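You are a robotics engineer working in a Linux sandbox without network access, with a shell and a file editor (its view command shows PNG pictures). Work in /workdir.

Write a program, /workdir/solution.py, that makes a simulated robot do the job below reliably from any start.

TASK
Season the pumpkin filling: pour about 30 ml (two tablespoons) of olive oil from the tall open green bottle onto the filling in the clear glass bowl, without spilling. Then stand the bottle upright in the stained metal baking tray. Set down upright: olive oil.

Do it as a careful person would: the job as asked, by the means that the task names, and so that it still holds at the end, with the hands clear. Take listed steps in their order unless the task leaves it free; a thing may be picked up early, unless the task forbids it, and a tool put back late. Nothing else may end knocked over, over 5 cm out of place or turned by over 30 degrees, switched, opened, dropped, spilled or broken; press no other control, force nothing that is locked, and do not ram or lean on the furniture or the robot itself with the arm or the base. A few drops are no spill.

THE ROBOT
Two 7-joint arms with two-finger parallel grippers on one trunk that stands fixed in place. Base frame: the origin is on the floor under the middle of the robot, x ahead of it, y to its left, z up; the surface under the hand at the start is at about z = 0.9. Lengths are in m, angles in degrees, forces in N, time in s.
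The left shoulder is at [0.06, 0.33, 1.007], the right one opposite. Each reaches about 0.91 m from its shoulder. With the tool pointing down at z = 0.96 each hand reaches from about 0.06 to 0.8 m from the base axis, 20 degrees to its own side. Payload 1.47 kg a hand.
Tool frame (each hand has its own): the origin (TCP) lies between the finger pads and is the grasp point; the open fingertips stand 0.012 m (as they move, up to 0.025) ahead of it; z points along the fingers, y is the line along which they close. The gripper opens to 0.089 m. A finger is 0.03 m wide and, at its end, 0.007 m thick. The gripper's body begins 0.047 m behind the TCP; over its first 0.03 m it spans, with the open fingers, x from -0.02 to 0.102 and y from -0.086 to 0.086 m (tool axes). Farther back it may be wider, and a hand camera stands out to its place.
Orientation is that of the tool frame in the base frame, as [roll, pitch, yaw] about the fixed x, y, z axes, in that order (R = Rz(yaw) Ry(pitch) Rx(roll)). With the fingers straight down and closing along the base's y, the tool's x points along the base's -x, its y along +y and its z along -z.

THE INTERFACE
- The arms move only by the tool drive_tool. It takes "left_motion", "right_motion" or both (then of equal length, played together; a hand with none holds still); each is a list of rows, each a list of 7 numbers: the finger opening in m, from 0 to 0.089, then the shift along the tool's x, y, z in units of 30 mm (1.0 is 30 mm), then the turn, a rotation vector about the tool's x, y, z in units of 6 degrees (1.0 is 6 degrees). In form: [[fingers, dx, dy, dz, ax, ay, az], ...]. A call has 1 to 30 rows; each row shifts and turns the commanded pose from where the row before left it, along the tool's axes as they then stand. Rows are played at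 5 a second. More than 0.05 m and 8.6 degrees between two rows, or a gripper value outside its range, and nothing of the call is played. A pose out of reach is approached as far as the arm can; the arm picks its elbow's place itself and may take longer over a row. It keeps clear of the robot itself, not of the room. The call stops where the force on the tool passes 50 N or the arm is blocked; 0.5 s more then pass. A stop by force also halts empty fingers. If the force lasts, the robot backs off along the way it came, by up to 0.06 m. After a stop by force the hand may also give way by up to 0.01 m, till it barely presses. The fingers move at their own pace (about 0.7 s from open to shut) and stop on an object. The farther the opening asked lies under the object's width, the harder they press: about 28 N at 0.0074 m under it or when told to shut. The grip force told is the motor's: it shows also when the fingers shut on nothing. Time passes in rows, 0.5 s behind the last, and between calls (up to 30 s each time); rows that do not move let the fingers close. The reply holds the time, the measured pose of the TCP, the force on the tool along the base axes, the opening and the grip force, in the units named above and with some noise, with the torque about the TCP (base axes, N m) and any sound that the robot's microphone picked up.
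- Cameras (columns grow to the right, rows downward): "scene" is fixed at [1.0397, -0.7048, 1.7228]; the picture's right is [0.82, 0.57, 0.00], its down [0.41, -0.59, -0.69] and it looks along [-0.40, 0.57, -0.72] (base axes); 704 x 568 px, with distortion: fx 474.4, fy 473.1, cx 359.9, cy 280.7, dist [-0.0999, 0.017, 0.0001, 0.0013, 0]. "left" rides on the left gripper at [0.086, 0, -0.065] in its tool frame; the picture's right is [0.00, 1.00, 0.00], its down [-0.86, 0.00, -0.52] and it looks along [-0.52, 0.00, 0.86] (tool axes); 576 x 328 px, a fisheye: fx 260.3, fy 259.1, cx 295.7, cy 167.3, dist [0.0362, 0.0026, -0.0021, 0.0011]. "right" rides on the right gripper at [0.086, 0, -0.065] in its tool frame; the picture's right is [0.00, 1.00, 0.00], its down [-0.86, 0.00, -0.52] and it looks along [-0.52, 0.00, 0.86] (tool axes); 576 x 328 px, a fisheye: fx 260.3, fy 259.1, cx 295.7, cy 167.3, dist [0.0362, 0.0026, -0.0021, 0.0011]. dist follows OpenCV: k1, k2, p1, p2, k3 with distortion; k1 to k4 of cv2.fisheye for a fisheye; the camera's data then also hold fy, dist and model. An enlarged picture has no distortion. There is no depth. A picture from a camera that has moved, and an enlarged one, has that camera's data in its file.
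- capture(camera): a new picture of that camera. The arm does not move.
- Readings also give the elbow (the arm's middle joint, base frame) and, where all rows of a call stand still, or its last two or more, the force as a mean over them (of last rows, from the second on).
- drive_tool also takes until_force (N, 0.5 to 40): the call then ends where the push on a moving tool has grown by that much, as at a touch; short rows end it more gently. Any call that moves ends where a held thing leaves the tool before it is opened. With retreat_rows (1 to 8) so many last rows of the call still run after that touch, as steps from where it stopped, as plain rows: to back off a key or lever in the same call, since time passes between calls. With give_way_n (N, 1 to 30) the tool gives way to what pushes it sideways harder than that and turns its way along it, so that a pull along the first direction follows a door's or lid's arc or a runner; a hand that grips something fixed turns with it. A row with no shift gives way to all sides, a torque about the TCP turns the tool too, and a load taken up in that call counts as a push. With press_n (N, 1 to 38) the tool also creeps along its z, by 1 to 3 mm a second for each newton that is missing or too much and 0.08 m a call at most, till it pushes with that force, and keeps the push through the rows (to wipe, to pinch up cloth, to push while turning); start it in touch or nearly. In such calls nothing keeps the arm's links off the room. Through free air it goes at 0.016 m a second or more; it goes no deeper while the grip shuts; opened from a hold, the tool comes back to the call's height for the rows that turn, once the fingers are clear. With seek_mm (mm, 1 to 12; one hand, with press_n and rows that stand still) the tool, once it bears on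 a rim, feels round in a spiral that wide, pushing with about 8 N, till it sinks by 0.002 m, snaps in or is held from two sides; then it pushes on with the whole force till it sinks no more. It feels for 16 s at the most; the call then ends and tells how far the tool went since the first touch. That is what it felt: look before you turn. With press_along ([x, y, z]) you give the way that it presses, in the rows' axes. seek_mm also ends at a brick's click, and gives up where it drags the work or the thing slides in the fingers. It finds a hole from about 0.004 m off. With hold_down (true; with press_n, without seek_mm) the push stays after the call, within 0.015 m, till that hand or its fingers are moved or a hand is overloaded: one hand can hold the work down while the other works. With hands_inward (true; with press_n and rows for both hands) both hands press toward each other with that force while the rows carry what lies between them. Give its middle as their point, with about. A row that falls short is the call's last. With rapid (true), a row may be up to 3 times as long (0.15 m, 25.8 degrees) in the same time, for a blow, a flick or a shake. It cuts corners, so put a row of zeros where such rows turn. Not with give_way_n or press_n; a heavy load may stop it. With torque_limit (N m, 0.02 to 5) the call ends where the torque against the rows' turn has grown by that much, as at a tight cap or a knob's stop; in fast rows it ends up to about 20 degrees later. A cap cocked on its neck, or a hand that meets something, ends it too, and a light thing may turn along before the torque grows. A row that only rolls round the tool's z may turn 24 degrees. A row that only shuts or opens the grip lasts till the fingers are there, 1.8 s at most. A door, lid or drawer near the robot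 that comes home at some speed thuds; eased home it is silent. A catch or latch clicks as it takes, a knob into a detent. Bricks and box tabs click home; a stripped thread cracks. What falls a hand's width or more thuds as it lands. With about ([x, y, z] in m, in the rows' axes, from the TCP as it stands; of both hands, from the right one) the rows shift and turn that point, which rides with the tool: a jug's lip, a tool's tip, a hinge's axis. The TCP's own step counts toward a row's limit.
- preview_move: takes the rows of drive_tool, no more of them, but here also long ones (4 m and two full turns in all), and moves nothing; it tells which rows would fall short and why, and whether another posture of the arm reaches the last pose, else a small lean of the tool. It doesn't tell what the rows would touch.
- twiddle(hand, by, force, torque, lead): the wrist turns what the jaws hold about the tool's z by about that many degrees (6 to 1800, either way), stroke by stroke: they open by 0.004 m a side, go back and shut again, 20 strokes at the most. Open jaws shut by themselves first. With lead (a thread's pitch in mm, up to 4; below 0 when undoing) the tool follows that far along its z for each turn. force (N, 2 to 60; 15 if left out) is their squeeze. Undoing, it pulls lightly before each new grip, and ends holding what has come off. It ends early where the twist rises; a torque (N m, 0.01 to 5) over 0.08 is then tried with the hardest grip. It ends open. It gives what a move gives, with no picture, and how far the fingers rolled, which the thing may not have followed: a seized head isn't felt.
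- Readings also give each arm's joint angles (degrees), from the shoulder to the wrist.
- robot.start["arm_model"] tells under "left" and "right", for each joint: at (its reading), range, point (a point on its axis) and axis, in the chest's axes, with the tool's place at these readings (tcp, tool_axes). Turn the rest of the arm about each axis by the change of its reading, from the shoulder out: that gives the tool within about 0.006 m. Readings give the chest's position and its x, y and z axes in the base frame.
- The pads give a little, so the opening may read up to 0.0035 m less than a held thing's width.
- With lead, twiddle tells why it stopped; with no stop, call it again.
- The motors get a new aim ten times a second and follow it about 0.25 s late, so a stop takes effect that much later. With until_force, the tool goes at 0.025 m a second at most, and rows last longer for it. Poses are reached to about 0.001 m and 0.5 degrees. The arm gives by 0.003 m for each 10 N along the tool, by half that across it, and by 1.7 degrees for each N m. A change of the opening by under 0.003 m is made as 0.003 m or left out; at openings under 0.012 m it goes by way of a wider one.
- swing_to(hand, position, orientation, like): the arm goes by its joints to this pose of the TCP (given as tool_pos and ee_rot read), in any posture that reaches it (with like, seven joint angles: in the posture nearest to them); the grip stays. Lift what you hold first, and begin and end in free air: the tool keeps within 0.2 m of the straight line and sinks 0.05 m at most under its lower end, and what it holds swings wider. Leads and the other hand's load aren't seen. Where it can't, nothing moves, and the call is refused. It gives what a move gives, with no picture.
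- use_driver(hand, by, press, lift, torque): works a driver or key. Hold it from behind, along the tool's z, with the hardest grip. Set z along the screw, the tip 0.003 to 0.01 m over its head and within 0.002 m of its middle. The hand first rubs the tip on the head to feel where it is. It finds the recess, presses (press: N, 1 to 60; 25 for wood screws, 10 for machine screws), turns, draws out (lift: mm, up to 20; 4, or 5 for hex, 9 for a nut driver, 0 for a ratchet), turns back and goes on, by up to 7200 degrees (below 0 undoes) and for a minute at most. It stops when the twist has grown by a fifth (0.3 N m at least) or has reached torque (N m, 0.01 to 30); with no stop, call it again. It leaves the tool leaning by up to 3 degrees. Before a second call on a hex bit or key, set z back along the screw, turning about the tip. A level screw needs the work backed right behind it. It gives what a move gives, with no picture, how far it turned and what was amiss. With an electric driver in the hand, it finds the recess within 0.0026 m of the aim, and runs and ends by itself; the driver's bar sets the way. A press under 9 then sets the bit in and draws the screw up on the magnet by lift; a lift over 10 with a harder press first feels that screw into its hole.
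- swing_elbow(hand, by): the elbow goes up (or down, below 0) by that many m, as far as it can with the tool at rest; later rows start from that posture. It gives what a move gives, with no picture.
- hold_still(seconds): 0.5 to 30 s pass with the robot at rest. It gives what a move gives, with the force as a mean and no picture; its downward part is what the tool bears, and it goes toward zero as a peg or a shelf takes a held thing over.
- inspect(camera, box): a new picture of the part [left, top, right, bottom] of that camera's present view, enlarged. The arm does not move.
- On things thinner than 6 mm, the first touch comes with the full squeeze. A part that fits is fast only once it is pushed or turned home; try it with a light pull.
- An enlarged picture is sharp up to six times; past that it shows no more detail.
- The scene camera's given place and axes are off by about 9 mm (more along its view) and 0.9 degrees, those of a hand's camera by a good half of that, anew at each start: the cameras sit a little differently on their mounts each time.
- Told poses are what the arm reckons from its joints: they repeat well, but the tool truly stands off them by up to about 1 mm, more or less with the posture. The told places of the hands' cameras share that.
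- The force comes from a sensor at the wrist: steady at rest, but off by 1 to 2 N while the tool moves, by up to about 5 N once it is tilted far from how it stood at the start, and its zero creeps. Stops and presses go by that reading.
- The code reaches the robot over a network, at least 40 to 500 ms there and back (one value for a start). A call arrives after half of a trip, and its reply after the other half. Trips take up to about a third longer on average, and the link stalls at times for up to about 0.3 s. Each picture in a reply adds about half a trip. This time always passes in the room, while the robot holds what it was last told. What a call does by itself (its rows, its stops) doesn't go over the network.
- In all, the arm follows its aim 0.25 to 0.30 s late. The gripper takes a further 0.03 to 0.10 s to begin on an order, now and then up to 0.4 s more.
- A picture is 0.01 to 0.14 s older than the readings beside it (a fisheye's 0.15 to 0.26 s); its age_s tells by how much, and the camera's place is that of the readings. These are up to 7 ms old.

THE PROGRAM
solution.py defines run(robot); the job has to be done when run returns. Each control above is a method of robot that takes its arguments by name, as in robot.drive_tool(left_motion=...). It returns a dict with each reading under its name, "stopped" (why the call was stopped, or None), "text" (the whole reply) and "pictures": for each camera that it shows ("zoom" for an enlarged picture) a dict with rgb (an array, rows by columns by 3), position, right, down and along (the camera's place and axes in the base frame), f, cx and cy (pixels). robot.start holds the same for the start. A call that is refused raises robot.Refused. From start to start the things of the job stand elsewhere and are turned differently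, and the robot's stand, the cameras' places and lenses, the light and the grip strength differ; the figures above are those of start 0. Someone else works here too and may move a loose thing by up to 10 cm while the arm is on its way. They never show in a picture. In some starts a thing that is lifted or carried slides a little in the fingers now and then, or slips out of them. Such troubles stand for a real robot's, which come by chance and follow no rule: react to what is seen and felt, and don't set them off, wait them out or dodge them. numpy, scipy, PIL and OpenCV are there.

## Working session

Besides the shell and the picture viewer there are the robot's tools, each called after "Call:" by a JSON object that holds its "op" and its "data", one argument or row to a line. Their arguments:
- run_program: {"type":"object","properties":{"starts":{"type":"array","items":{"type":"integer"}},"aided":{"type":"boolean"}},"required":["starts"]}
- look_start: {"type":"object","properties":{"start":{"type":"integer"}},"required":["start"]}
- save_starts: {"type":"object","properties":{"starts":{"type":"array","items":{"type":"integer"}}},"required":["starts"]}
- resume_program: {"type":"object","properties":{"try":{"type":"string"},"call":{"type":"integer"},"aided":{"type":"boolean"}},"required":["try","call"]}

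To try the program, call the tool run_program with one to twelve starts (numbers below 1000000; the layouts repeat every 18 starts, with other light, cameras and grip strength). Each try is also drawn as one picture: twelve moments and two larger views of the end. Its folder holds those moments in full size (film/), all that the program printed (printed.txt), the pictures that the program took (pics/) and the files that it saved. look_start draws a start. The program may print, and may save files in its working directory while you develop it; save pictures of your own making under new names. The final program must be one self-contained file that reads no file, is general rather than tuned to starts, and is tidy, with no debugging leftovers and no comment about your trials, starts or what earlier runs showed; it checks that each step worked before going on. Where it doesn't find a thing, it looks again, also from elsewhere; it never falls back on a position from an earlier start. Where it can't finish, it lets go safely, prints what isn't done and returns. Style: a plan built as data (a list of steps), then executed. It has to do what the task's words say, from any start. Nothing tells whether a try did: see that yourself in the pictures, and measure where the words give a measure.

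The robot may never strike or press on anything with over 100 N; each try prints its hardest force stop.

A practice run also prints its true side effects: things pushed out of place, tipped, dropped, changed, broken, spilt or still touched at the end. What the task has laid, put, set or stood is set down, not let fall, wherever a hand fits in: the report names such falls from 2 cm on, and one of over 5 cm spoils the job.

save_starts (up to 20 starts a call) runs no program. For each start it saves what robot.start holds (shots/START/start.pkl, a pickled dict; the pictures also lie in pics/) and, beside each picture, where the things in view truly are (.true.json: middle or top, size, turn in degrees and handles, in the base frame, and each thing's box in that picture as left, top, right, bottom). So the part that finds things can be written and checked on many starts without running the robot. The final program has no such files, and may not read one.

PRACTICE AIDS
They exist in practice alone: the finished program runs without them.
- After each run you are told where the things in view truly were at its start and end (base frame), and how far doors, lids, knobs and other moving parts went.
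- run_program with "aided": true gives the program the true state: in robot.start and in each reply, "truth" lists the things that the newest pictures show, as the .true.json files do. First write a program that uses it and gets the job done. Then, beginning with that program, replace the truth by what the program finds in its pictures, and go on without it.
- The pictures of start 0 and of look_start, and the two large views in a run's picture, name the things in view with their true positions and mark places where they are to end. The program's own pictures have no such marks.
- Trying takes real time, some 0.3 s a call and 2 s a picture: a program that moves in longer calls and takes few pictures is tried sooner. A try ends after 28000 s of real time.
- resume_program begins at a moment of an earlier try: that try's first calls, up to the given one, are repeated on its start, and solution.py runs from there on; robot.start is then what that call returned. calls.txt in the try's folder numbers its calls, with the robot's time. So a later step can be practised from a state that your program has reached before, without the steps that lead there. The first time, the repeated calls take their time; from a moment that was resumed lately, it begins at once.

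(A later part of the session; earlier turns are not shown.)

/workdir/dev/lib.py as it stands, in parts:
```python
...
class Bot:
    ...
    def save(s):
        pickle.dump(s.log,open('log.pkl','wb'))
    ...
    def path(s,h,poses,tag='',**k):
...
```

Call:
{"op": "run_program", "data": {
  "starts": [516,517,518,519,520,521,531,533,540,541,542,543]
}}

```text
start 516: the program ran to its end; ended at 137 s after 93 calls; force stops 0; side effects: none; picture: runs/036_start516/film.png
truly, at the start (base frame, m): olive oil bottle middle [0.403, 0.104, 1.044], turned 76.0 degrees; glass mixing bowl middle [0.703, 0.102, 0.951], turned -90.0 degrees; baking tray top [0.684, -0.295, 0.902], turned 97.0 degrees; lid middle [0.4, -0.3, 0.91], turned -90.0 degrees
truly, at the end (base frame, m): olive oil bottle middle [0.654, -0.292, 1.046], turned 70.0 degrees; glass mixing bowl middle [0.703, 0.102, 0.951], turned -90.0 degrees; baking tray top [0.684, -0.295, 0.902], turned 97.0 degrees; burnt pumpkin scrap middle [0.604, -0.438, 0.904], turned 96.0 degrees; stained baking tray middle [0.684, -0.295, 0.912], turned 97.0 degrees; piece of pasta dough middle [0.569, -0.58, 0.916]; piece of pasta dough middle [0.688, -0.595, 0.917]; lid middle [0.4, -0.3, 0.91], turned -90.0 degrees; egg middle [0.816, -0.618, 0.928], turned 107.0 degrees; piece of pasta dough middle [0.573, -0.683, 0.916]; piece of pasta dough middle [0.682, -0.689, 0.917]
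Could not lift the bottle: the bottle has slipped from the grip.
Tipped to 87.6 degrees: 21 ml poured so far.
Tipped to 87.1 degrees: 31 ml poured so far.
Done: about 31 ml poured, and the bottle stands in the tray.

start 517: the program ran to its end; ended at 147 s after 82 calls; force stops 0; side effects: none; picture: runs/036_start517/film.png
truly, at the start (base frame, m): olive oil bottle middle [0.428, 0.041, 1.044], turned 2.0 degrees; glass mixing bowl middle [0.752, 0.152, 0.951], turned -90.0 degrees; baking tray top [0.725, -0.223, 0.902], turned -81.0 degrees; lid middle [0.45, -0.25, 0.91], turned -90.0 degrees
truly, at the end (base frame, m): olive oil bottle middle [0.718, -0.185, 1.046], turned -17.0 degrees; glass mixing bowl middle [0.752, 0.152, 0.951], turned -90.0 degrees; stained baking tray middle [0.725, -0.223, 0.912], turned -81.0 degrees; lid middle [0.45, -0.25, 0.91], turned -90.0 degrees; burnt pumpkin scrap middle [0.798, -0.076, 0.904], turned -82.0 degrees
truly, parts that move: pasta machine crank turns from 0 (shut) to 360 (open) degrees: 0 at the start, 0 to 0 on the way, 0 at the end; pasta machine geared roller turns from 0 (shut) to 360 (open) degrees: 0 at the start, 0 to 0 on the way, 0 at the end
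Tipped to 87.2 degrees: 22 ml poured so far.
Tipped to 86.6 degrees: 29 ml poured so far.
Done: about 29 ml poured, and the bottle stands in the tray.

start 518: the program ran to its end; ended at 147 s after 87 calls; force stops 0; side effects: none; picture: runs/036_start518/film.png
truly, at the start (base frame, m): olive oil bottle middle [0.466, 0.033, 1.044], turned -145.0 degrees; glass mixing bowl middle [0.703, 0.102, 0.951], turned -90.0 degrees; baking tray top [0.696, -0.298, 0.902], turned 95.0 degrees; lid middle [0.4, -0.3, 0.91], turned -90.0 degrees
truly, at the end (base frame, m): olive oil bottle middle [0.685, -0.269, 1.046], turned 155.0 degrees; glass mixing bowl middle [0.703, 0.102, 0.951], turned -90.0 degrees; stained baking tray middle [0.696, -0.298, 0.912], turned 95.0 degrees; lid middle [0.4, -0.3, 0.91], turned -90.0 degrees; burnt pumpkin scrap middle [0.612, -0.439, 0.904], turned 94.0 degrees
Tipped to 86.5 degrees: 19 ml poured so far.
Tipped to 86.2 degrees: 27 ml poured so far.
Tipped to 85.1 degrees: 29 ml poured so far.
Done: about 29 ml poured, and the bottle stands in the tray.

start 519: the program ran to its end; ended at 160 s after 99 calls; force stops 0; side effects: none; picture: runs/036_start519/film.png
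truly, at the start (base frame, m): olive oil bottle middle [0.274, 0.033, 1.044], turned 32.0 degrees; glass mixing bowl middle [0.603, 0.056, 0.951], turned -4.0 degrees; baking tray top [0.689, -0.31, 0.902], turned -89.0 degrees; pumpkin filling middle [0.603, 0.052, 0.932]; lid middle [0.4, -0.35, 0.91], turned -90.0 degrees
truly, at the end (base frame, m): olive oil bottle middle [0.685, -0.314, 1.046], turned -28.0 degrees; glass mixing bowl middle [0.603, 0.056, 0.951], turned -4.0 degrees; baking tray top [0.689, -0.31, 0.902], turned -89.0 degrees; stained baking tray middle [0.689, -0.31, 0.912], turned -89.0 degrees; piece of pasta dough middle [0.569, -0.63, 0.916]; piece of pasta dough middle [0.688, -0.645, 0.917]; lid middle [0.4, -0.35, 0.91], turned -90.0 degrees; egg middle [0.816, -0.668, 0.928], turned 107.0 degrees; burnt pumpkin scrap middle [0.782, -0.176, 0.904], turned -90.0 degrees
Could not lift the bottle: the bottle has slid 24 mm down in the fingers.
Tipped to 88.3 degrees: 22 ml poured so far.
Tipped to 87.7 degrees: 30 ml poured so far.
Done: about 30 ml poured, and the bottle stands in the tray.

start 520: the program ran to its end; ended at 154 s after 79 calls; force stops 0; side effects: none; picture: runs/036_start520/film.png
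truly, at the start (base frame, m): olive oil bottle middle [0.255, -0.14, 1.044], turned -157.0 degrees; glass mixing bowl middle [0.703, 0.052, 0.951], turned -90.0 degrees; baking tray top [0.689, -0.31, 0.902], turned -89.0 degrees; pumpkin filling middle [0.698, 0.051, 0.932]
truly, at the end (base frame, m): olive oil bottle middle [0.68, -0.306, 1.046], turned 142.0 degrees; glass mixing bowl middle [0.703, 0.052, 0.951], turned -90.0 degrees; baking tray top [0.689, -0.31, 0.902], turned -89.0 degrees; stained baking tray middle [0.689, -0.31, 0.912], turned -89.0 degrees; lid middle [0.4, -0.35, 0.91], turned -90.0 degrees; piece of pasta dough middle [0.569, -0.63, 0.916]; piece of pasta dough middle [0.688, -0.645, 0.917]; burnt pumpkin scrap middle [0.782, -0.176, 0.904], turned -90.0 degrees
Tipped to 88.1 degrees: 19 ml poured so far.
Tipped to 87.7 degrees: 33 ml poured so far.
Done: about 33 ml poured, and the bottle stands in the tray.

start 521: the program ran to its end; ended at 119 s after 78 calls; force stops 0; side effects: none; picture: runs/036_start521/film.png
truly, at the start (base frame, m): olive oil bottle middle [0.48, 0.025, 1.044], turned -3.0 degrees; glass mixing bowl middle [0.703, 0.102, 0.951], turned -90.0 degrees; baking tray top [0.689, -0.26, 0.902], turned -89.0 degrees; lid middle [0.4, -0.3, 0.91], turned -90.0 degrees
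truly, at the end (base frame, m): olive oil bottle middle [0.666, -0.278, 1.046], turned -24.0 degrees; glass mixing bowl middle [0.703, 0.102, 0.951], turned -90.0 degrees; baking tray top [0.689, -0.26, 0.902], turned -89.0 degrees; stained baking tray middle [0.689, -0.26, 0.912], turned -89.0 degrees; lid middle [0.4, -0.3, 0.91], turned -90.0 degrees; burnt pumpkin scrap middle [0.782, -0.126, 0.904], turned -90.0 degrees
Tipped to 86.3 degrees: 23 ml poured so far.
Tipped to 85.6 degrees: 29 ml poured so far.
Done: about 29 ml poured, and the bottle stands in the tray.

start 531: the program ran to its end; ended at 152 s after 84 calls; force stops 0; side effects: none; picture: runs/036_start531/film.png
truly, at the start (base frame, m): olive oil bottle middle [0.472, -0.309, 1.044], turned -104.0 degrees; glass mixing bowl middle [0.703, 0.052, 0.951], turned -90.0 degrees; baking tray top [0.689, -0.31, 0.902], turned -89.0 degrees; lid middle [0.4, -0.35, 0.91], turned -90.0 degrees
truly, at the end (base frame, m): olive oil bottle middle [0.669, -0.295, 1.046], turned -123.0 degrees; glass mixing bowl middle [0.703, 0.052, 0.951], turned -90.0 degrees; stained baking tray middle [0.689, -0.31, 0.912], turned -89.0 degrees; lid middle [0.4, -0.35, 0.91], turned -90.0 degrees; piece of pasta dough middle [0.569, -0.63, 0.916]; piece of pasta dough middle [0.688, -0.645, 0.917]
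Tipped to 85.1 degrees: 20 ml poured so far.
Tipped to 84.7 degrees: 31 ml poured so far.
Done: about 31 ml poured, and the bottle stands in the tray.

start 533: the program ran to its end; ended at 147 s after 77 calls; force stops 0; side effects: none; picture: runs/036_start533/film.png
truly, at the start (base frame, m): olive oil bottle middle [0.215, -0.009, 1.044], turned 108.0 degrees; glass mixing bowl middle [0.703, 0.102, 0.951], turned -90.0 degrees; baking tray top [0.685, -0.289, 0.902], turned -97.0 degrees; lid middle [0.4, -0.3, 0.91], turned -90.0 degrees
truly, at the end (base frame, m): olive oil bottle middle [0.687, -0.304, 1.046], turned 67.0 degrees; glass mixing bowl middle [0.703, 0.102, 0.951], turned -90.0 degrees; baking tray top [0.685, -0.289, 0.902], turned -97.0 degrees; stained baking tray middle [0.685, -0.289, 0.912], turned -97.0 degrees; piece of pasta dough middle [0.569, -0.58, 0.916]; piece of pasta dough middle [0.688, -0.595, 0.917]; egg middle [0.816, -0.618, 0.928], turned 107.0 degrees; lid middle [0.4, -0.3, 0.91], turned -90.0 degrees; piece of pasta dough middle [0.573, -0.683, 0.916]; piece of pasta dough middle [0.682, -0.689, 0.917]; burnt pumpkin scrap middle [0.796, -0.168, 0.904], turned -98.0 degrees
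Tipped to 84.9 degrees: 25 ml poured so far.
Tipped to 84.0 degrees: 30 ml poured so far.
Done: about 30 ml poured, and the bottle stands in the tray.

start 540: the program ran to its end; ended at 127 s after 82 calls; force stops 0; side effects: none; picture: runs/036_start540/film.png
truly, at the start (base frame, m): olive oil bottle middle [0.439, 0.095, 1.044], turned 38.0 degrees; glass mixing bowl middle [0.753, 0.102, 0.951], turned -90.0 degrees; baking tray top [0.739, -0.26, 0.902], turned -89.0 degrees; lid middle [0.45, -0.3, 0.91], turned -90.0 degrees
truly, at the end (base frame, m): olive oil bottle middle [0.724, -0.239, 1.046], turned -23.0 degrees; glass mixing bowl middle [0.753, 0.102, 0.951], turned -90.0 degrees; stained baking tray middle [0.739, -0.26, 0.912], turned -89.0 degrees; lid middle [0.45, -0.3, 0.91], turned -90.0 degrees; burnt pumpkin scrap middle [0.832, -0.126, 0.904], turned -90.0 degrees; pumpkin filling middle [0.748, 0.101, 0.932]
Tipped to 86.4 degrees: 21 ml poured so far.
Tipped to 85.9 degrees: 30 ml poured so far.
Done: about 30 ml poured, and the bottle stands in the tray.

start 541: the program ran to its end; ended at 117 s after 83 calls; force stops 0; side effects: none; picture: runs/036_start541/film.png
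truly, at the start (base frame, m): olive oil bottle middle [0.492, 0.035, 1.044], turned -174.0 degrees; glass mixing bowl middle [0.717, 0.091, 0.951], turned 10.0 degrees; baking tray top [0.716, -0.306, 0.902], turned 91.0 degrees; lid middle [0.4, -0.3, 0.91], turned -90.0 degrees; pumpkin filling middle [0.718, 0.087, 0.932]
truly, at the end (base frame, m): olive oil bottle middle [0.715, -0.3, 1.046], turned 166.0 degrees; glass mixing bowl middle [0.717, 0.091, 0.951], turned 10.0 degrees; baking tray top [0.716, -0.306, 0.902], turned 91.0 degrees; stained baking tray middle [0.716, -0.306, 0.912], turned 91.0 degrees; burnt pumpkin scrap middle [0.621, -0.44, 0.904], turned 90.0 degrees; lid middle [0.4, -0.3, 0.91], turned -90.0 degrees
Tipped to 88.9 degrees: 25 ml poured so far.
Tipped to 88.1 degrees: 33 ml poured so far.
Done: about 33 ml poured, and the bottle stands in the tray.

start 542: the program ran to its end; ended at 128 s after 78 calls; force stops 0; side effects: none; picture: runs/036_start542/film.png
truly, at the start (base frame, m): olive oil bottle middle [0.289, -0.074, 1.044], turned -75.0 degrees; glass mixing bowl middle [0.703, 0.052, 0.951], turned -90.0 degrees; baking tray top [0.689, -0.31, 0.902], turned -89.0 degrees; pumpkin filling middle [0.698, 0.051, 0.932]; lid middle [0.4, -0.35, 0.91], turned -90.0 degrees
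truly, at the end (base frame, m): olive oil bottle middle [0.661, -0.416, 1.046], turned -155.0 degrees; glass mixing bowl middle [0.703, 0.052, 0.951], turned -90.0 degrees; baking tray top [0.689, -0.31, 0.902], turned -89.0 degrees; piece of pasta dough middle [0.569, -0.63, 0.916]; lid middle [0.4, -0.35, 0.91], turned -90.0 degrees; stained baking tray middle [0.689, -0.31, 0.912], turned -89.0 degrees; piece of pasta dough middle [0.688, -0.645, 0.917]; piece of pasta dough middle [0.573, -0.733, 0.916]; piece of pasta dough middle [0.682, -0.739, 0.917]
truly, parts that move: right table drawer slides from 0 (shut) to 360 (open) mm: 0 at the start, 0 to 0 on the way, 0 at the end
Tipped to 85.8 degrees: 22 ml poured so far.
Tipped to 85.3 degrees: 31 ml poured so far.
Done: about 31 ml poured, and the bottle stands in the tray.

start 543: the program ran to its end; ended at 161 s after 81 calls; force stops 0; side effects: none; picture: runs/036_start543/film.png
truly, at the start (base frame, m): olive oil bottle middle [0.325, -0.011, 1.044], turned -121.0 degrees; glass mixing bowl middle [0.702, 0.052, 0.951], turned -90.0 degrees; baking tray top [0.689, -0.31, 0.902], turned -89.0 degrees; lid middle [0.4, -0.35, 0.91], turned -90.0 degrees
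truly, at the end (base frame, m): olive oil bottle middle [0.677, -0.268, 1.046], turned -61.0 degrees; glass mixing bowl middle [0.702, 0.052, 0.951], turned -90.0 degrees; baking tray top [0.689, -0.31, 0.902], turned -89.0 degrees; stained baking tray middle [0.689, -0.31, 0.912], turned -89.0 degrees; burnt pumpkin scrap middle [0.782, -0.176, 0.904], turned -90.0 degrees; pumpkin filling middle [0.698, 0.051, 0.932]; lid middle [0.4, -0.35, 0.91], turned -90.0 degrees
Tipped to 85.6 degrees: 23 ml poured so far.
Tipped to 84.9 degrees: 31 ml poured so far.
Done: about 31 ml poured, and the bottle stands in the tray.
```

```bash
cd /workdir/dev; cp cand_v6.py good_v6.py; cmp good_v6.py ../solution.py && echo same; python -c "print([s%18 for s in (544,545,546,547,548,550,20009,333333,777777,123456,654321,999999)])"
```

```text
same
[4, 5, 6, 7, 8, 10, 11, 9, 15, 12, 3, 9]
```

Call:
{"op": "run_program", "data": {
  "starts": [544,545,546,547,548,550,20009,333333,777777,123456,654321,999999]
}}

```text
start 544: the program ran to its end; ended at 131 s after 82 calls; force stops 0; side effects: none; picture: runs/037_start544/film.png
truly, at the start (base frame, m): olive oil bottle middle [0.434, -0.065, 1.044], turned 70.0 degrees; glass mixing bowl middle [0.702, 0.102, 0.951], turned -90.0 degrees; baking tray top [0.689, -0.26, 0.902], turned -89.0 degrees; lid middle [0.4, -0.3, 0.91], turned -90.0 degrees; pumpkin filling middle [0.698, 0.101, 0.932]
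truly, at the end (base frame, m): olive oil bottle middle [0.69, -0.263, 1.046], turned 68.0 degrees; glass mixing bowl middle [0.702, 0.102, 0.951], turned -90.0 degrees; baking tray top [0.689, -0.26, 0.902], turned -89.0 degrees; stained baking tray middle [0.689, -0.26, 0.912], turned -89.0 degrees; piece of pasta dough middle [0.569, -0.58, 0.916]; piece of pasta dough middle [0.689, -0.594, 0.917]; lid middle [0.4, -0.3, 0.91], turned -90.0 degrees; egg middle [0.816, -0.617, 0.928], turned 107.0 degrees; burnt pumpkin scrap middle [0.782, -0.126, 0.904], turned -90.0 degrees; tablespoon middle [0.925, -0.26, 0.909], turned -86.0 degrees
Tipped to 85.1 degrees: 25 ml poured so far.
Tipped to 84.1 degrees: 30 ml poured so far.
Done: about 30 ml poured, and the bottle stands in the tray.

start 545: the program ran to its end; ended at 158 s after 76 calls; force stops 0; side effects: none; picture: runs/037_start545/film.png
truly, at the start (base frame, m): olive oil bottle middle [0.496, 0.082, 1.044], turned -114.0 degrees; glass mixing bowl middle [0.702, 0.102, 0.951], turned -90.0 degrees; baking tray top [0.689, -0.26, 0.902], turned -89.0 degrees; lid middle [0.4, -0.3, 0.91], turned -90.0 degrees; pumpkin filling middle [0.698, 0.101, 0.932]
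truly, at the end (base frame, m): olive oil bottle middle [0.679, -0.252, 1.046], turned -114.0 degrees; glass mixing bowl middle [0.702, 0.102, 0.951], turned -90.0 degrees; baking tray top [0.689, -0.26, 0.902], turned -89.0 degrees; stained baking tray middle [0.689, -0.26, 0.912], turned -89.0 degrees; piece of pasta dough middle [0.569, -0.58, 0.916]; piece of pasta dough middle [0.689, -0.594, 0.917]; lid middle [0.4, -0.3, 0.91], turned -90.0 degrees; burnt pumpkin scrap middle [0.782, -0.126, 0.904], turned -90.0 degrees; egg middle [0.816, -0.617, 0.928], turned 107.0 degrees
Tipped to 87.5 degrees: 21 ml poured so far.
Tipped to 87.0 degrees: 32 ml poured so far.
Done: about 32 ml poured, and the bottle stands in the tray.

start 546: the program ran to its end; ended at 174 s after 97 calls; force stops 0; side effects: none; picture: runs/037_start546/film.png
truly, at the start (base frame, m): olive oil bottle middle [0.261, -0.146, 1.044], turned 72.0 degrees; glass mixing bowl middle [0.703, 0.152, 0.951], turned -90.0 degrees; baking tray top [0.689, -0.21, 0.902], turned -89.0 degrees; lid middle [0.4, -0.25, 0.91], turned -90.0 degrees; pumpkin filling middle [0.698, 0.151, 0.932]
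truly, at the end (base frame, m): olive oil bottle middle [0.673, -0.206, 1.046], turned 114.0 degrees; glass mixing bowl middle [0.703, 0.152, 0.951], turned -90.0 degrees; stained baking tray middle [0.689, -0.21, 0.912], turned -89.0 degrees; burnt pumpkin scrap middle [0.782, -0.076, 0.904], turned -90.0 degrees; pumpkin filling middle [0.698, 0.151, 0.932]; lid middle [0.4, -0.25, 0.91], turned -90.0 degrees; pasta machine crank middle [0.238, -0.702, 0.978], turned to 0.0 degrees (shut 0.0, open 360.0); pasta machine geared roller middle [0.275, -0.729, 0.998], turned to 0.0 degrees (shut 0.0, open 360.0)
truly, parts that move: pasta machine crank turns from 0 (shut) to 360 (open) degrees: 0 at the start, 0 to 0 on the way, 0 at the end; pasta machine geared roller turns from 0 (shut) to 360 (open) degrees: 0 at the start, 0 to 0 on the way, 0 at the end
Tipped to 85.6 degrees: 19 ml poured so far.
Tipped to 85.3 degrees: 33 ml poured so far.
Done: about 33 ml poured, and the bottle stands in the tray.

start 547: the program ran to its end; ended at 154 s after 91 calls; force stops 0; side effects: none; picture: runs/037_start547/film.png
truly, at the start (base frame, m): olive oil bottle middle [0.242, 0.03, 1.044], turned -43.0 degrees; glass mixing bowl middle [0.655, 0.158, 0.951], turned 90.0 degrees; baking tray top [0.689, -0.21, 0.902], turned -89.0 degrees; lid middle [0.4, -0.25, 0.91], turned -90.0 degrees; pumpkin filling middle [0.659, 0.158, 0.932]
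truly, at the end (base frame, m): olive oil bottle middle [0.675, -0.187, 1.046], turned -84.0 degrees; glass mixing bowl middle [0.655, 0.158, 0.951], turned 90.0 degrees; baking tray top [0.689, -0.21, 0.902], turned -89.0 degrees; stained baking tray middle [0.689, -0.21, 0.912], turned -89.0 degrees; piece of pasta dough middle [0.688, -0.545, 0.917]; burnt pumpkin scrap middle [0.782, -0.076, 0.904], turned -90.0 degrees; tablespoon middle [0.925, -0.21, 0.909], turned -86.0 degrees; piece of pasta dough middle [0.569, -0.53, 0.916]; lid middle [0.4, -0.25, 0.91], turned -90.0 degrees; fork middle [0.985, -0.22, 0.911], turned -93.0 degrees; ramekin middle [0.94, -0.51, 0.923], turned -90.0 degrees; piece of pasta dough middle [0.682, -0.639, 0.917]; piece of pasta dough middle [0.573, -0.633, 0.916]
truly, parts that move: pasta machine crank turns from 0 (shut) to 360 (open) degrees: 0 at the start, 0 to 0 on the way, 0 at the end; pasta machine geared roller turns from 0 (shut) to 360 (open) degrees: 0 at the start, 0 to 0 on the way, 0 at the end
Could not lift the bottle: the bottle has slipped from the grip.
Tipped to 87.7 degrees: 25 ml poured so far.
Tipped to 86.9 degrees: 29 ml poured so far.
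Done: about 29 ml poured, and the bottle stands in the tray.

start 548: the program ran to its end; ended at 131 s after 89 calls; force stops 0; side effects: none; picture: runs/037_start548/film.png
truly, at the start (base frame, m): olive oil bottle middle [0.495, 0.026, 1.044], turned 66.0 degrees; glass mixing bowl middle [0.683, 0.105, 0.951], turned -3.0 degrees; baking tray top [0.739, -0.26, 0.902], turned -89.0 degrees; lid middle [0.45, -0.3, 0.91], turned -90.0 degrees
truly, at the end (base frame, m): olive oil bottle middle [0.734, -0.266, 1.046], turned 84.0 degrees; glass mixing bowl middle [0.683, 0.105, 0.951], turned -3.0 degrees; baking tray top [0.739, -0.26, 0.902], turned -89.0 degrees; stained baking tray middle [0.739, -0.26, 0.912], turned -89.0 degrees; piece of pasta dough middle [0.739, -0.594, 0.917]; piece of pasta dough middle [0.619, -0.58, 0.916]; tablespoon middle [0.975, -0.26, 0.909], turned -86.0 degrees; burnt pumpkin scrap middle [0.832, -0.126, 0.904], turned -90.0 degrees; egg middle [0.866, -0.617, 0.928], turned 107.0 degrees; lid middle [0.45, -0.3, 0.91], turned -90.0 degrees; piece of pasta dough middle [0.732, -0.689, 0.917]; china egg rest middle [0.865, -0.65, 0.907], turned -90.0 degrees; fork middle [1.035, -0.27, 0.911], turned -93.0 degrees; ramekin middle [0.99, -0.56, 0.923], turned -90.0 degrees; piece of pasta dough middle [0.623, -0.683, 0.916]; egg middle [0.866, -0.689, 0.928], turned 107.0 degrees
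Tipped to 85.1 degrees: 19 ml poured so far.
Tipped to 84.8 degrees: 32 ml poured so far.
Done: about 32 ml poured, and the bottle stands in the tray.

start 550: the program ran to its end; ended at 133 s after 79 calls; force stops 0; side effects: none; picture: runs/037_start550/film.png
truly, at the start (base frame, m): olive oil bottle middle [0.471, -0.116, 1.044], turned -106.0 degrees; glass mixing bowl middle [0.753, 0.102, 0.951], turned -90.0 degrees; baking tray top [0.739, -0.26, 0.902], turned -89.0 degrees; lid middle [0.45, -0.3, 0.91], turned -90.0 degrees
truly, at the end (base frame, m): olive oil bottle middle [0.719, -0.246, 1.046], turned -107.0 degrees; glass mixing bowl middle [0.753, 0.102, 0.951], turned -90.0 degrees; stained baking tray middle [0.739, -0.26, 0.912], turned -89.0 degrees; piece of pasta dough middle [0.619, -0.58, 0.916]; lid middle [0.45, -0.3, 0.91], turned -90.0 degrees; piece of pasta dough middle [0.738, -0.595, 0.917]; burnt pumpkin scrap middle [0.832, -0.126, 0.904], turned -90.0 degrees
Tipped to 86.2 degrees: 24 ml poured so far.
Tipped to 85.4 degrees: 31 ml poured so far.
Done: about 31 ml poured, and the bottle stands in the tray.

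start 20009: the program ran to its end; ended at 127 s after 79 calls; force stops 0; side effects: none; picture: runs/037_start20009/film.png
truly, at the start (base frame, m): olive oil bottle middle [0.215, -0.009, 1.044], turned 108.0 degrees; glass mixing bowl middle [0.703, 0.102, 0.951], turned -90.0 degrees; baking tray top [0.685, -0.289, 0.902], turned -97.0 degrees; lid middle [0.4, -0.3, 0.91], turned -90.0 degrees; pumpkin filling middle [0.698, 0.101, 0.932]
truly, at the end (base frame, m): olive oil bottle middle [0.679, -0.292, 1.046], turned 66.0 degrees; glass mixing bowl middle [0.703, 0.102, 0.951], turned -90.0 degrees; baking tray top [0.685, -0.289, 0.902], turned -97.0 degrees; stained baking tray middle [0.685, -0.289, 0.912], turned -97.0 degrees; piece of pasta dough middle [0.569, -0.58, 0.916]; piece of pasta dough middle [0.688, -0.595, 0.917]; lid middle [0.4, -0.3, 0.91], turned -90.0 degrees; egg middle [0.816, -0.618, 0.928], turned 107.0 degrees; piece of pasta dough middle [0.573, -0.683, 0.916]; piece of pasta dough middle [0.682, -0.689, 0.917]; burnt pumpkin scrap middle [0.796, -0.168, 0.904], turned -98.0 degrees
Tipped to 88.9 degrees: 22 ml poured so far.
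Tipped to 88.4 degrees: 33 ml poured so far.
Done: about 33 ml poured, and the bottle stands in the tray.

start 333333: the program ran to its end; ended at 146 s after 96 calls; force stops 0; side effects: none; picture: runs/037_start333333/film.png
truly, at the start (base frame, m): olive oil bottle middle [0.472, -0.309, 1.044], turned -104.0 degrees; glass mixing bowl middle [0.702, 0.052, 0.951], turned -90.0 degrees; baking tray top [0.689, -0.31, 0.902], turned -89.0 degrees; lid middle [0.4, -0.35, 0.91], turned -90.0 degrees
truly, at the end (base frame, m): olive oil bottle middle [0.686, -0.284, 1.046], turned -62.0 degrees; glass mixing bowl middle [0.702, 0.052, 0.951], turned -90.0 degrees; stained baking tray middle [0.689, -0.31, 0.912], turned -89.0 degrees; burnt pumpkin scrap middle [0.782, -0.176, 0.904], turned -90.0 degrees; pumpkin filling middle [0.698, 0.051, 0.932]; lid middle [0.4, -0.35, 0.91], turned -90.0 degrees
Could not lift the bottle: the bottle has slid 24 mm down in the fingers.
Tipped to 87.1 degrees: 21 ml poured so far.
Tipped to 86.6 degrees: 30 ml poured so far.
Done: about 30 ml poured, and the bottle stands in the tray.

start 777777: the program ran to its end; ended at 120 s after 78 calls; force stops 0; side effects: none; picture: runs/037_start777777/film.png
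truly, at the start (base frame, m): olive oil bottle middle [0.274, 0.033, 1.044], turned 32.0 degrees; glass mixing bowl middle [0.603, 0.056, 0.951], turned -4.0 degrees; baking tray top [0.689, -0.31, 0.902], turned -89.0 degrees; lid middle [0.4, -0.35, 0.91], turned -90.0 degrees; pumpkin filling middle [0.603, 0.052, 0.932]
truly, at the end (base frame, m): olive oil bottle middle [0.681, -0.307, 1.046], turned -29.0 degrees; glass mixing bowl middle [0.603, 0.056, 0.951], turned -4.0 degrees; baking tray top [0.689, -0.31, 0.902], turned -89.0 degrees; stained baking tray middle [0.689, -0.31, 0.912], turned -89.0 degrees; piece of pasta dough middle [0.569, -0.63, 0.916]; lid middle [0.4, -0.35, 0.91], turned -90.0 degrees; piece of pasta dough middle [0.688, -0.645, 0.917]; burnt pumpkin scrap middle [0.782, -0.176, 0.904], turned -90.0 degrees; egg middle [0.816, -0.668, 0.928], turned 107.0 degrees
Tipped to 86.3 degrees: 27 ml poured so far.
Tipped to 85.1 degrees: 31 ml poured so far.
Done: about 31 ml poured, and the bottle stands in the tray.

start 123456: the program ran to its end; ended at 119 s after 76 calls; force stops 0; side effects: none; picture: runs/037_start123456/film.png
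truly, at the start (base frame, m): olive oil bottle middle [0.403, 0.104, 1.044], turned 76.0 degrees; glass mixing bowl middle [0.703, 0.102, 0.951], turned -90.0 degrees; baking tray top [0.684, -0.295, 0.902], turned 97.0 degrees; lid middle [0.4, -0.3, 0.91], turned -90.0 degrees
truly, at the end (base frame, m): olive oil bottle middle [0.688, -0.285, 1.046], turned 76.0 degrees; glass mixing bowl middle [0.703, 0.102, 0.951], turned -90.0 degrees; baking tray top [0.684, -0.295, 0.902], turned 97.0 degrees; burnt pumpkin scrap middle [0.604, -0.438, 0.904], turned 96.0 degrees; stained baking tray middle [0.684, -0.295, 0.912], turned 97.0 degrees; piece of pasta dough middle [0.688, -0.595, 0.917]; piece of pasta dough middle [0.569, -0.58, 0.916]; egg middle [0.816, -0.618, 0.928], turned 107.0 degrees; lid middle [0.4, -0.3, 0.91], turned -90.0 degrees; piece of pasta dough middle [0.682, -0.689, 0.917]; piece of pasta dough middle [0.573, -0.683, 0.916]; tablespoon middle [0.925, -0.26, 0.909], turned -86.0 degrees
Tipped to 85.2 degrees: 20 ml poured so far.
Tipped to 84.8 degrees: 30 ml poured so far.
Done: about 30 ml poured, and the bottle stands in the tray.

start 654321: the program ran to its end; ended at 152 s after 81 calls; force stops 0; side effects: none; picture: runs/037_start654321/film.png
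truly, at the start (base frame, m): olive oil bottle middle [0.325, -0.011, 1.044], turned -122.0 degrees; glass mixing bowl middle [0.703, 0.052, 0.951], turned -90.0 degrees; baking tray top [0.689, -0.31, 0.902], turned -89.0 degrees
truly, at the end (base frame, m): olive oil bottle middle [0.681, -0.305, 1.046], turned -61.0 degrees; glass mixing bowl middle [0.703, 0.052, 0.951], turned -90.0 degrees; baking tray top [0.689, -0.31, 0.902], turned -89.0 degrees; stained baking tray middle [0.689, -0.31, 0.912], turned -89.0 degrees; burnt pumpkin scrap middle [0.782, -0.176, 0.904], turned -90.0 degrees; lid middle [0.4, -0.35, 0.91], turned -90.0 degrees; pumpkin filling middle [0.698, 0.051, 0.932]
Tipped to 86.2 degrees: 21 ml poured so far.
Tipped to 85.8 degrees: 33 ml poured so far.
Done: about 33 ml poured, and the bottle stands in the tray.

start 999999: the program ran to its end; ended at 115 s after 79 calls; force stops 0; side effects: none; picture: runs/037_start999999/film.png
truly, at the start (base frame, m): olive oil bottle middle [0.472, -0.309, 1.044], turned -104.0 degrees; glass mixing bowl middle [0.702, 0.052, 0.951], turned -90.0 degrees; baking tray top [0.689, -0.31, 0.902], turned -89.0 degrees; lid middle [0.4, -0.35, 0.91], turned -90.0 degrees
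truly, at the end (base frame, m): olive oil bottle middle [0.669, -0.288, 1.046], turned -64.0 degrees; glass mixing bowl middle [0.702, 0.052, 0.951], turned -90.0 degrees; baking tray top [0.689, -0.31, 0.902], turned -89.0 degrees; stained baking tray middle [0.689, -0.31, 0.912], turned -89.0 degrees; burnt pumpkin scrap middle [0.782, -0.176, 0.904], turned -90.0 degrees; pumpkin filling middle [0.698, 0.051, 0.932]; lid middle [0.4, -0.35, 0.91], turned -90.0 degrees
truly, parts that move: right table drawer slides from 0 (shut) to 360 (open) mm: 0 at the start, 0 to 0 on the way, 0 at the end
Tipped to 86.7 degrees: 24 ml poured so far.
Tipped to 86.0 degrees: 32 ml poured so far.
Done: about 32 ml poured, and the bottle stands in the tray.
```

```bash
cd /workdir && cmp dev/good_v6.py solution.py && echo same && wc -l solution.py && python3 -m py_compile solution.py && echo ok; ls; ls -d */ | head -50; find . -maxdepth 2 -name '*03[67]*' | head -40
```

```text
same
1395 solution.py
ok
__pycache__
dev
pics
runs
shots
solution.py
start0
__pycache__/
dev/
pics/
runs/
shots/
start0/
./runs/037_start550
./runs/036_start541
./runs/037_start548
./runs/037_start777777
./runs/036_start531
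./runs/037_start999999
./runs/036_start542
./runs/036_start533
./runs/036_start521
./runs/036_start520
./runs/036_start519
./runs/036_start518
./runs/037_start20009
./runs/037_start123456
./runs/037_start545
./runs/037_start547
./runs/036_start543
./runs/036_start540
./runs/036_start516
./runs/037_start654321
./runs/037_start544
./runs/037_start333333
./runs/036_start517
./runs/037_start546
```

```bash
cd /workdir && ls runs/036_start516 runs/036_start516/film; for d in runs/036_* runs/037_*; do echo "== $d"; tail -n 4 $d/printed.txt; done
```

```text
runs/036_start516:
calls.txt
film
film.png
pics
printed.txt
solution.py

runs/036_start516/film:
00_0s.png
01_14s.png
02_27s.png
03_38s.png
04_50s.png
05_58s.png
06_74s.png
07_83s.png
08_91s.png
09_107s.png
10_128s.png
11_137s.png
== runs/036_start516
Could not lift the bottle: the bottle has slipped from the grip.
Tipped to 87.6 degrees: 21 ml poured so far.
Tipped to 87.1 degrees: 31 ml poured so far.
Done: about 31 ml poured, and the bottle stands in the tray.
== runs/036_start517
Tipped to 87.2 degrees: 22 ml poured so far.
Tipped to 86.6 degrees: 29 ml poured so far.
Done: about 29 ml poured, and the bottle stands in the tray.
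== runs/036_start518
Tipped to 86.5 degrees: 19 ml poured so far.
Tipped to 86.2 degrees: 27 ml poured so far.
Tipped to 85.1 degrees: 29 ml poured so far.
Done: about 29 ml poured, and the bottle stands in the tray.
== runs/036_start519
Could not lift the bottle: the bottle has slid 24 mm down in the fingers.
Tipped to 88.3 degrees: 22 ml poured so far.
Tipped to 87.7 degrees: 30 ml poured so far.
Done: about 30 ml poured, and the bottle stands in the tray.
== runs/036_start520
Tipped to 88.1 degrees: 19 ml poured so far.
Tipped to 87.7 degrees: 33 ml poured so far.
Done: about 33 ml poured, and the bottle stands in the tray.
== runs/036_start521
Tipped to 86.3 degrees: 23 ml poured so far.
Tipped to 85.6 degrees: 29 ml poured so far.
Done: about 29 ml poured, and the bottle stands in the tray.
== runs/036_start531
Tipped to 85.1 degrees: 20 ml poured so far.
Tipped to 84.7 degrees: 31 ml poured so far.
Done: about 31 ml poured, and the bottle stands in the tray.
== runs/036_start533
Tipped to 84.9 degrees: 25 ml poured so far.
Tipped to 84.0 degrees: 30 ml poured so far.
Done: about 30 ml poured, and the bottle stands in the tray.
== runs/036_start540
Tipped to 86.4 degrees: 21 ml poured so far.
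Tipped to 85.9 degrees: 30 ml poured so far.
Done: about 30 ml poured, and the bottle stands in the tray.
== runs/036_start541
Tipped to 88.9 degrees: 25 ml poured so far.
Tipped to 88.1 degrees: 33 ml poured so far.
Done: about 33 ml poured, and the bottle stands in the tray.
== runs/036_start542
Tipped to 85.8 degrees: 22 ml poured so far.
Tipped to 85.3 degrees: 31 ml poured so far.
Done: about 31 ml poured, and the bottle stands in the tray.
== runs/036_start543
Tipped to 85.6 degrees: 23 ml poured so far.
Tipped to 84.9 degrees: 31 ml poured so far.
Done: about 31 ml poured, and the bottle stands in the tray.
== runs/037_start123456
Tipped to 85.2 degrees: 20 ml poured so far.
Tipped to 84.8 degrees: 30 ml poured so far.
Done: about 30 ml poured, and the bottle stands in the tray.
== runs/037_start20009
Tipped to 88.9 degrees: 22 ml poured so far.
Tipped to 88.4 degrees: 33 ml poured so far.
Done: about 33 ml poured, and the bottle stands in the tray.
== runs/037_start333333
Could not lift the bottle: the bottle has slid 24 mm down in the fingers.
Tipped to 87.1 degrees: 21 ml poured so far.
Tipped to 86.6 degrees: 30 ml poured so far.
Done: about 30 ml poured, and the bottle stands in the tray.
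== runs/037_start544
Tipped to 85.1 degrees: 25 ml poured so far.
Tipped to 84.1 degrees: 30 ml poured so far.
Done: about 30 ml poured, and the bottle stands in the tray.
== runs/037_start545
Tipped to 87.5 degrees: 21 ml poured so far.
Tipped to 87.0 degrees: 32 ml poured so far.
Done: about 32 ml poured, and the bottle stands in the tray.
== runs/037_start546
Tipped to 85.6 degrees: 19 ml poured so far.
Tipped to 85.3 degrees: 33 ml poured so far.
Done: about 33 ml poured, and the bottle stands in the tray.
== runs/037_start547
Could not lift the bottle: the bottle has slipped from the grip.
Tipped to 87.7 degrees: 25 ml poured so far.
Tipped to 86.9 degrees: 29 ml poured so far.
Done: about 29 ml poured, and the bottle stands in the tray.
== runs/037_start548
Tipped to 85.1 degrees: 19 ml poured so far.
Tipped to 84.8 degrees: 32 ml poured so far.
Done: about 32 ml poured, and the bottle stands in the tray.
== runs/037_start550
Tipped to 86.2 degrees: 24 ml poured so far.
Tipped to 85.4 degrees: 31 ml poured so far.
Done: about 31 ml poured, and the bottle stands in the tray.
== runs/037_start654321
Tipped to 86.2 degrees: 21 ml poured so far.
Tipped to 85.8 degrees: 33 ml poured so far.
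Done: about 33 ml poured, and the bottle stands in the tray.
== runs/037_start777777
Tipped to 86.3 degrees: 27 ml poured so far.
Tipped to 85.1 degrees: 31 ml poured so far.
Done: about 31 ml poured, and the bottle stands in the tray.
== runs/037_start999999
Tipped to 86.7 degrees: 24 ml poured so far.
Tipped to 86.0 degrees: 32 ml poured so far.
Done: about 32 ml poured, and the bottle stands in the tray.
```

```bash
cd /workdir && for d in runs/036_* runs/037_*; do cmp -s $d/solution.py solution.py || echo "differs $d"; done; python3 - <<'E'
from PIL import Image, ImageDraw
import glob, os
for run in ('036','037'):
    ds=sorted(glob.glob(f'runs/{run}_*'))
    ims=[]
    for d in ds:
        f=sorted(glob.glob(d+'/film/*.png'))[-1]
        im=Image.open(f).convert('RGB')
        ims.append((os.path.basename(d),im))
    print(run, ims[0][1].size, Image.open(ds[0]+'/film.png').size)
    w,h=500,int(500*ims[0][1].size[1]/ims[0][1].size[0])
    S=Image.new('RGB',(w*4,h*3))
    for i,(n,im) in enumerate(ims):
        t=im.resize((w,h),Image.LANCZOS); ImageDraw.Draw(t).text((5,5),n,fill=(255,255,0))
        S.paste(t,((i%4)*w,(i//4)*h))
    S.save(f'/tmp/ends_{run}.png')
E
```

```text
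036 (640, 400) (1280, 1000)
037 (640, 400) (1280, 1000)
```

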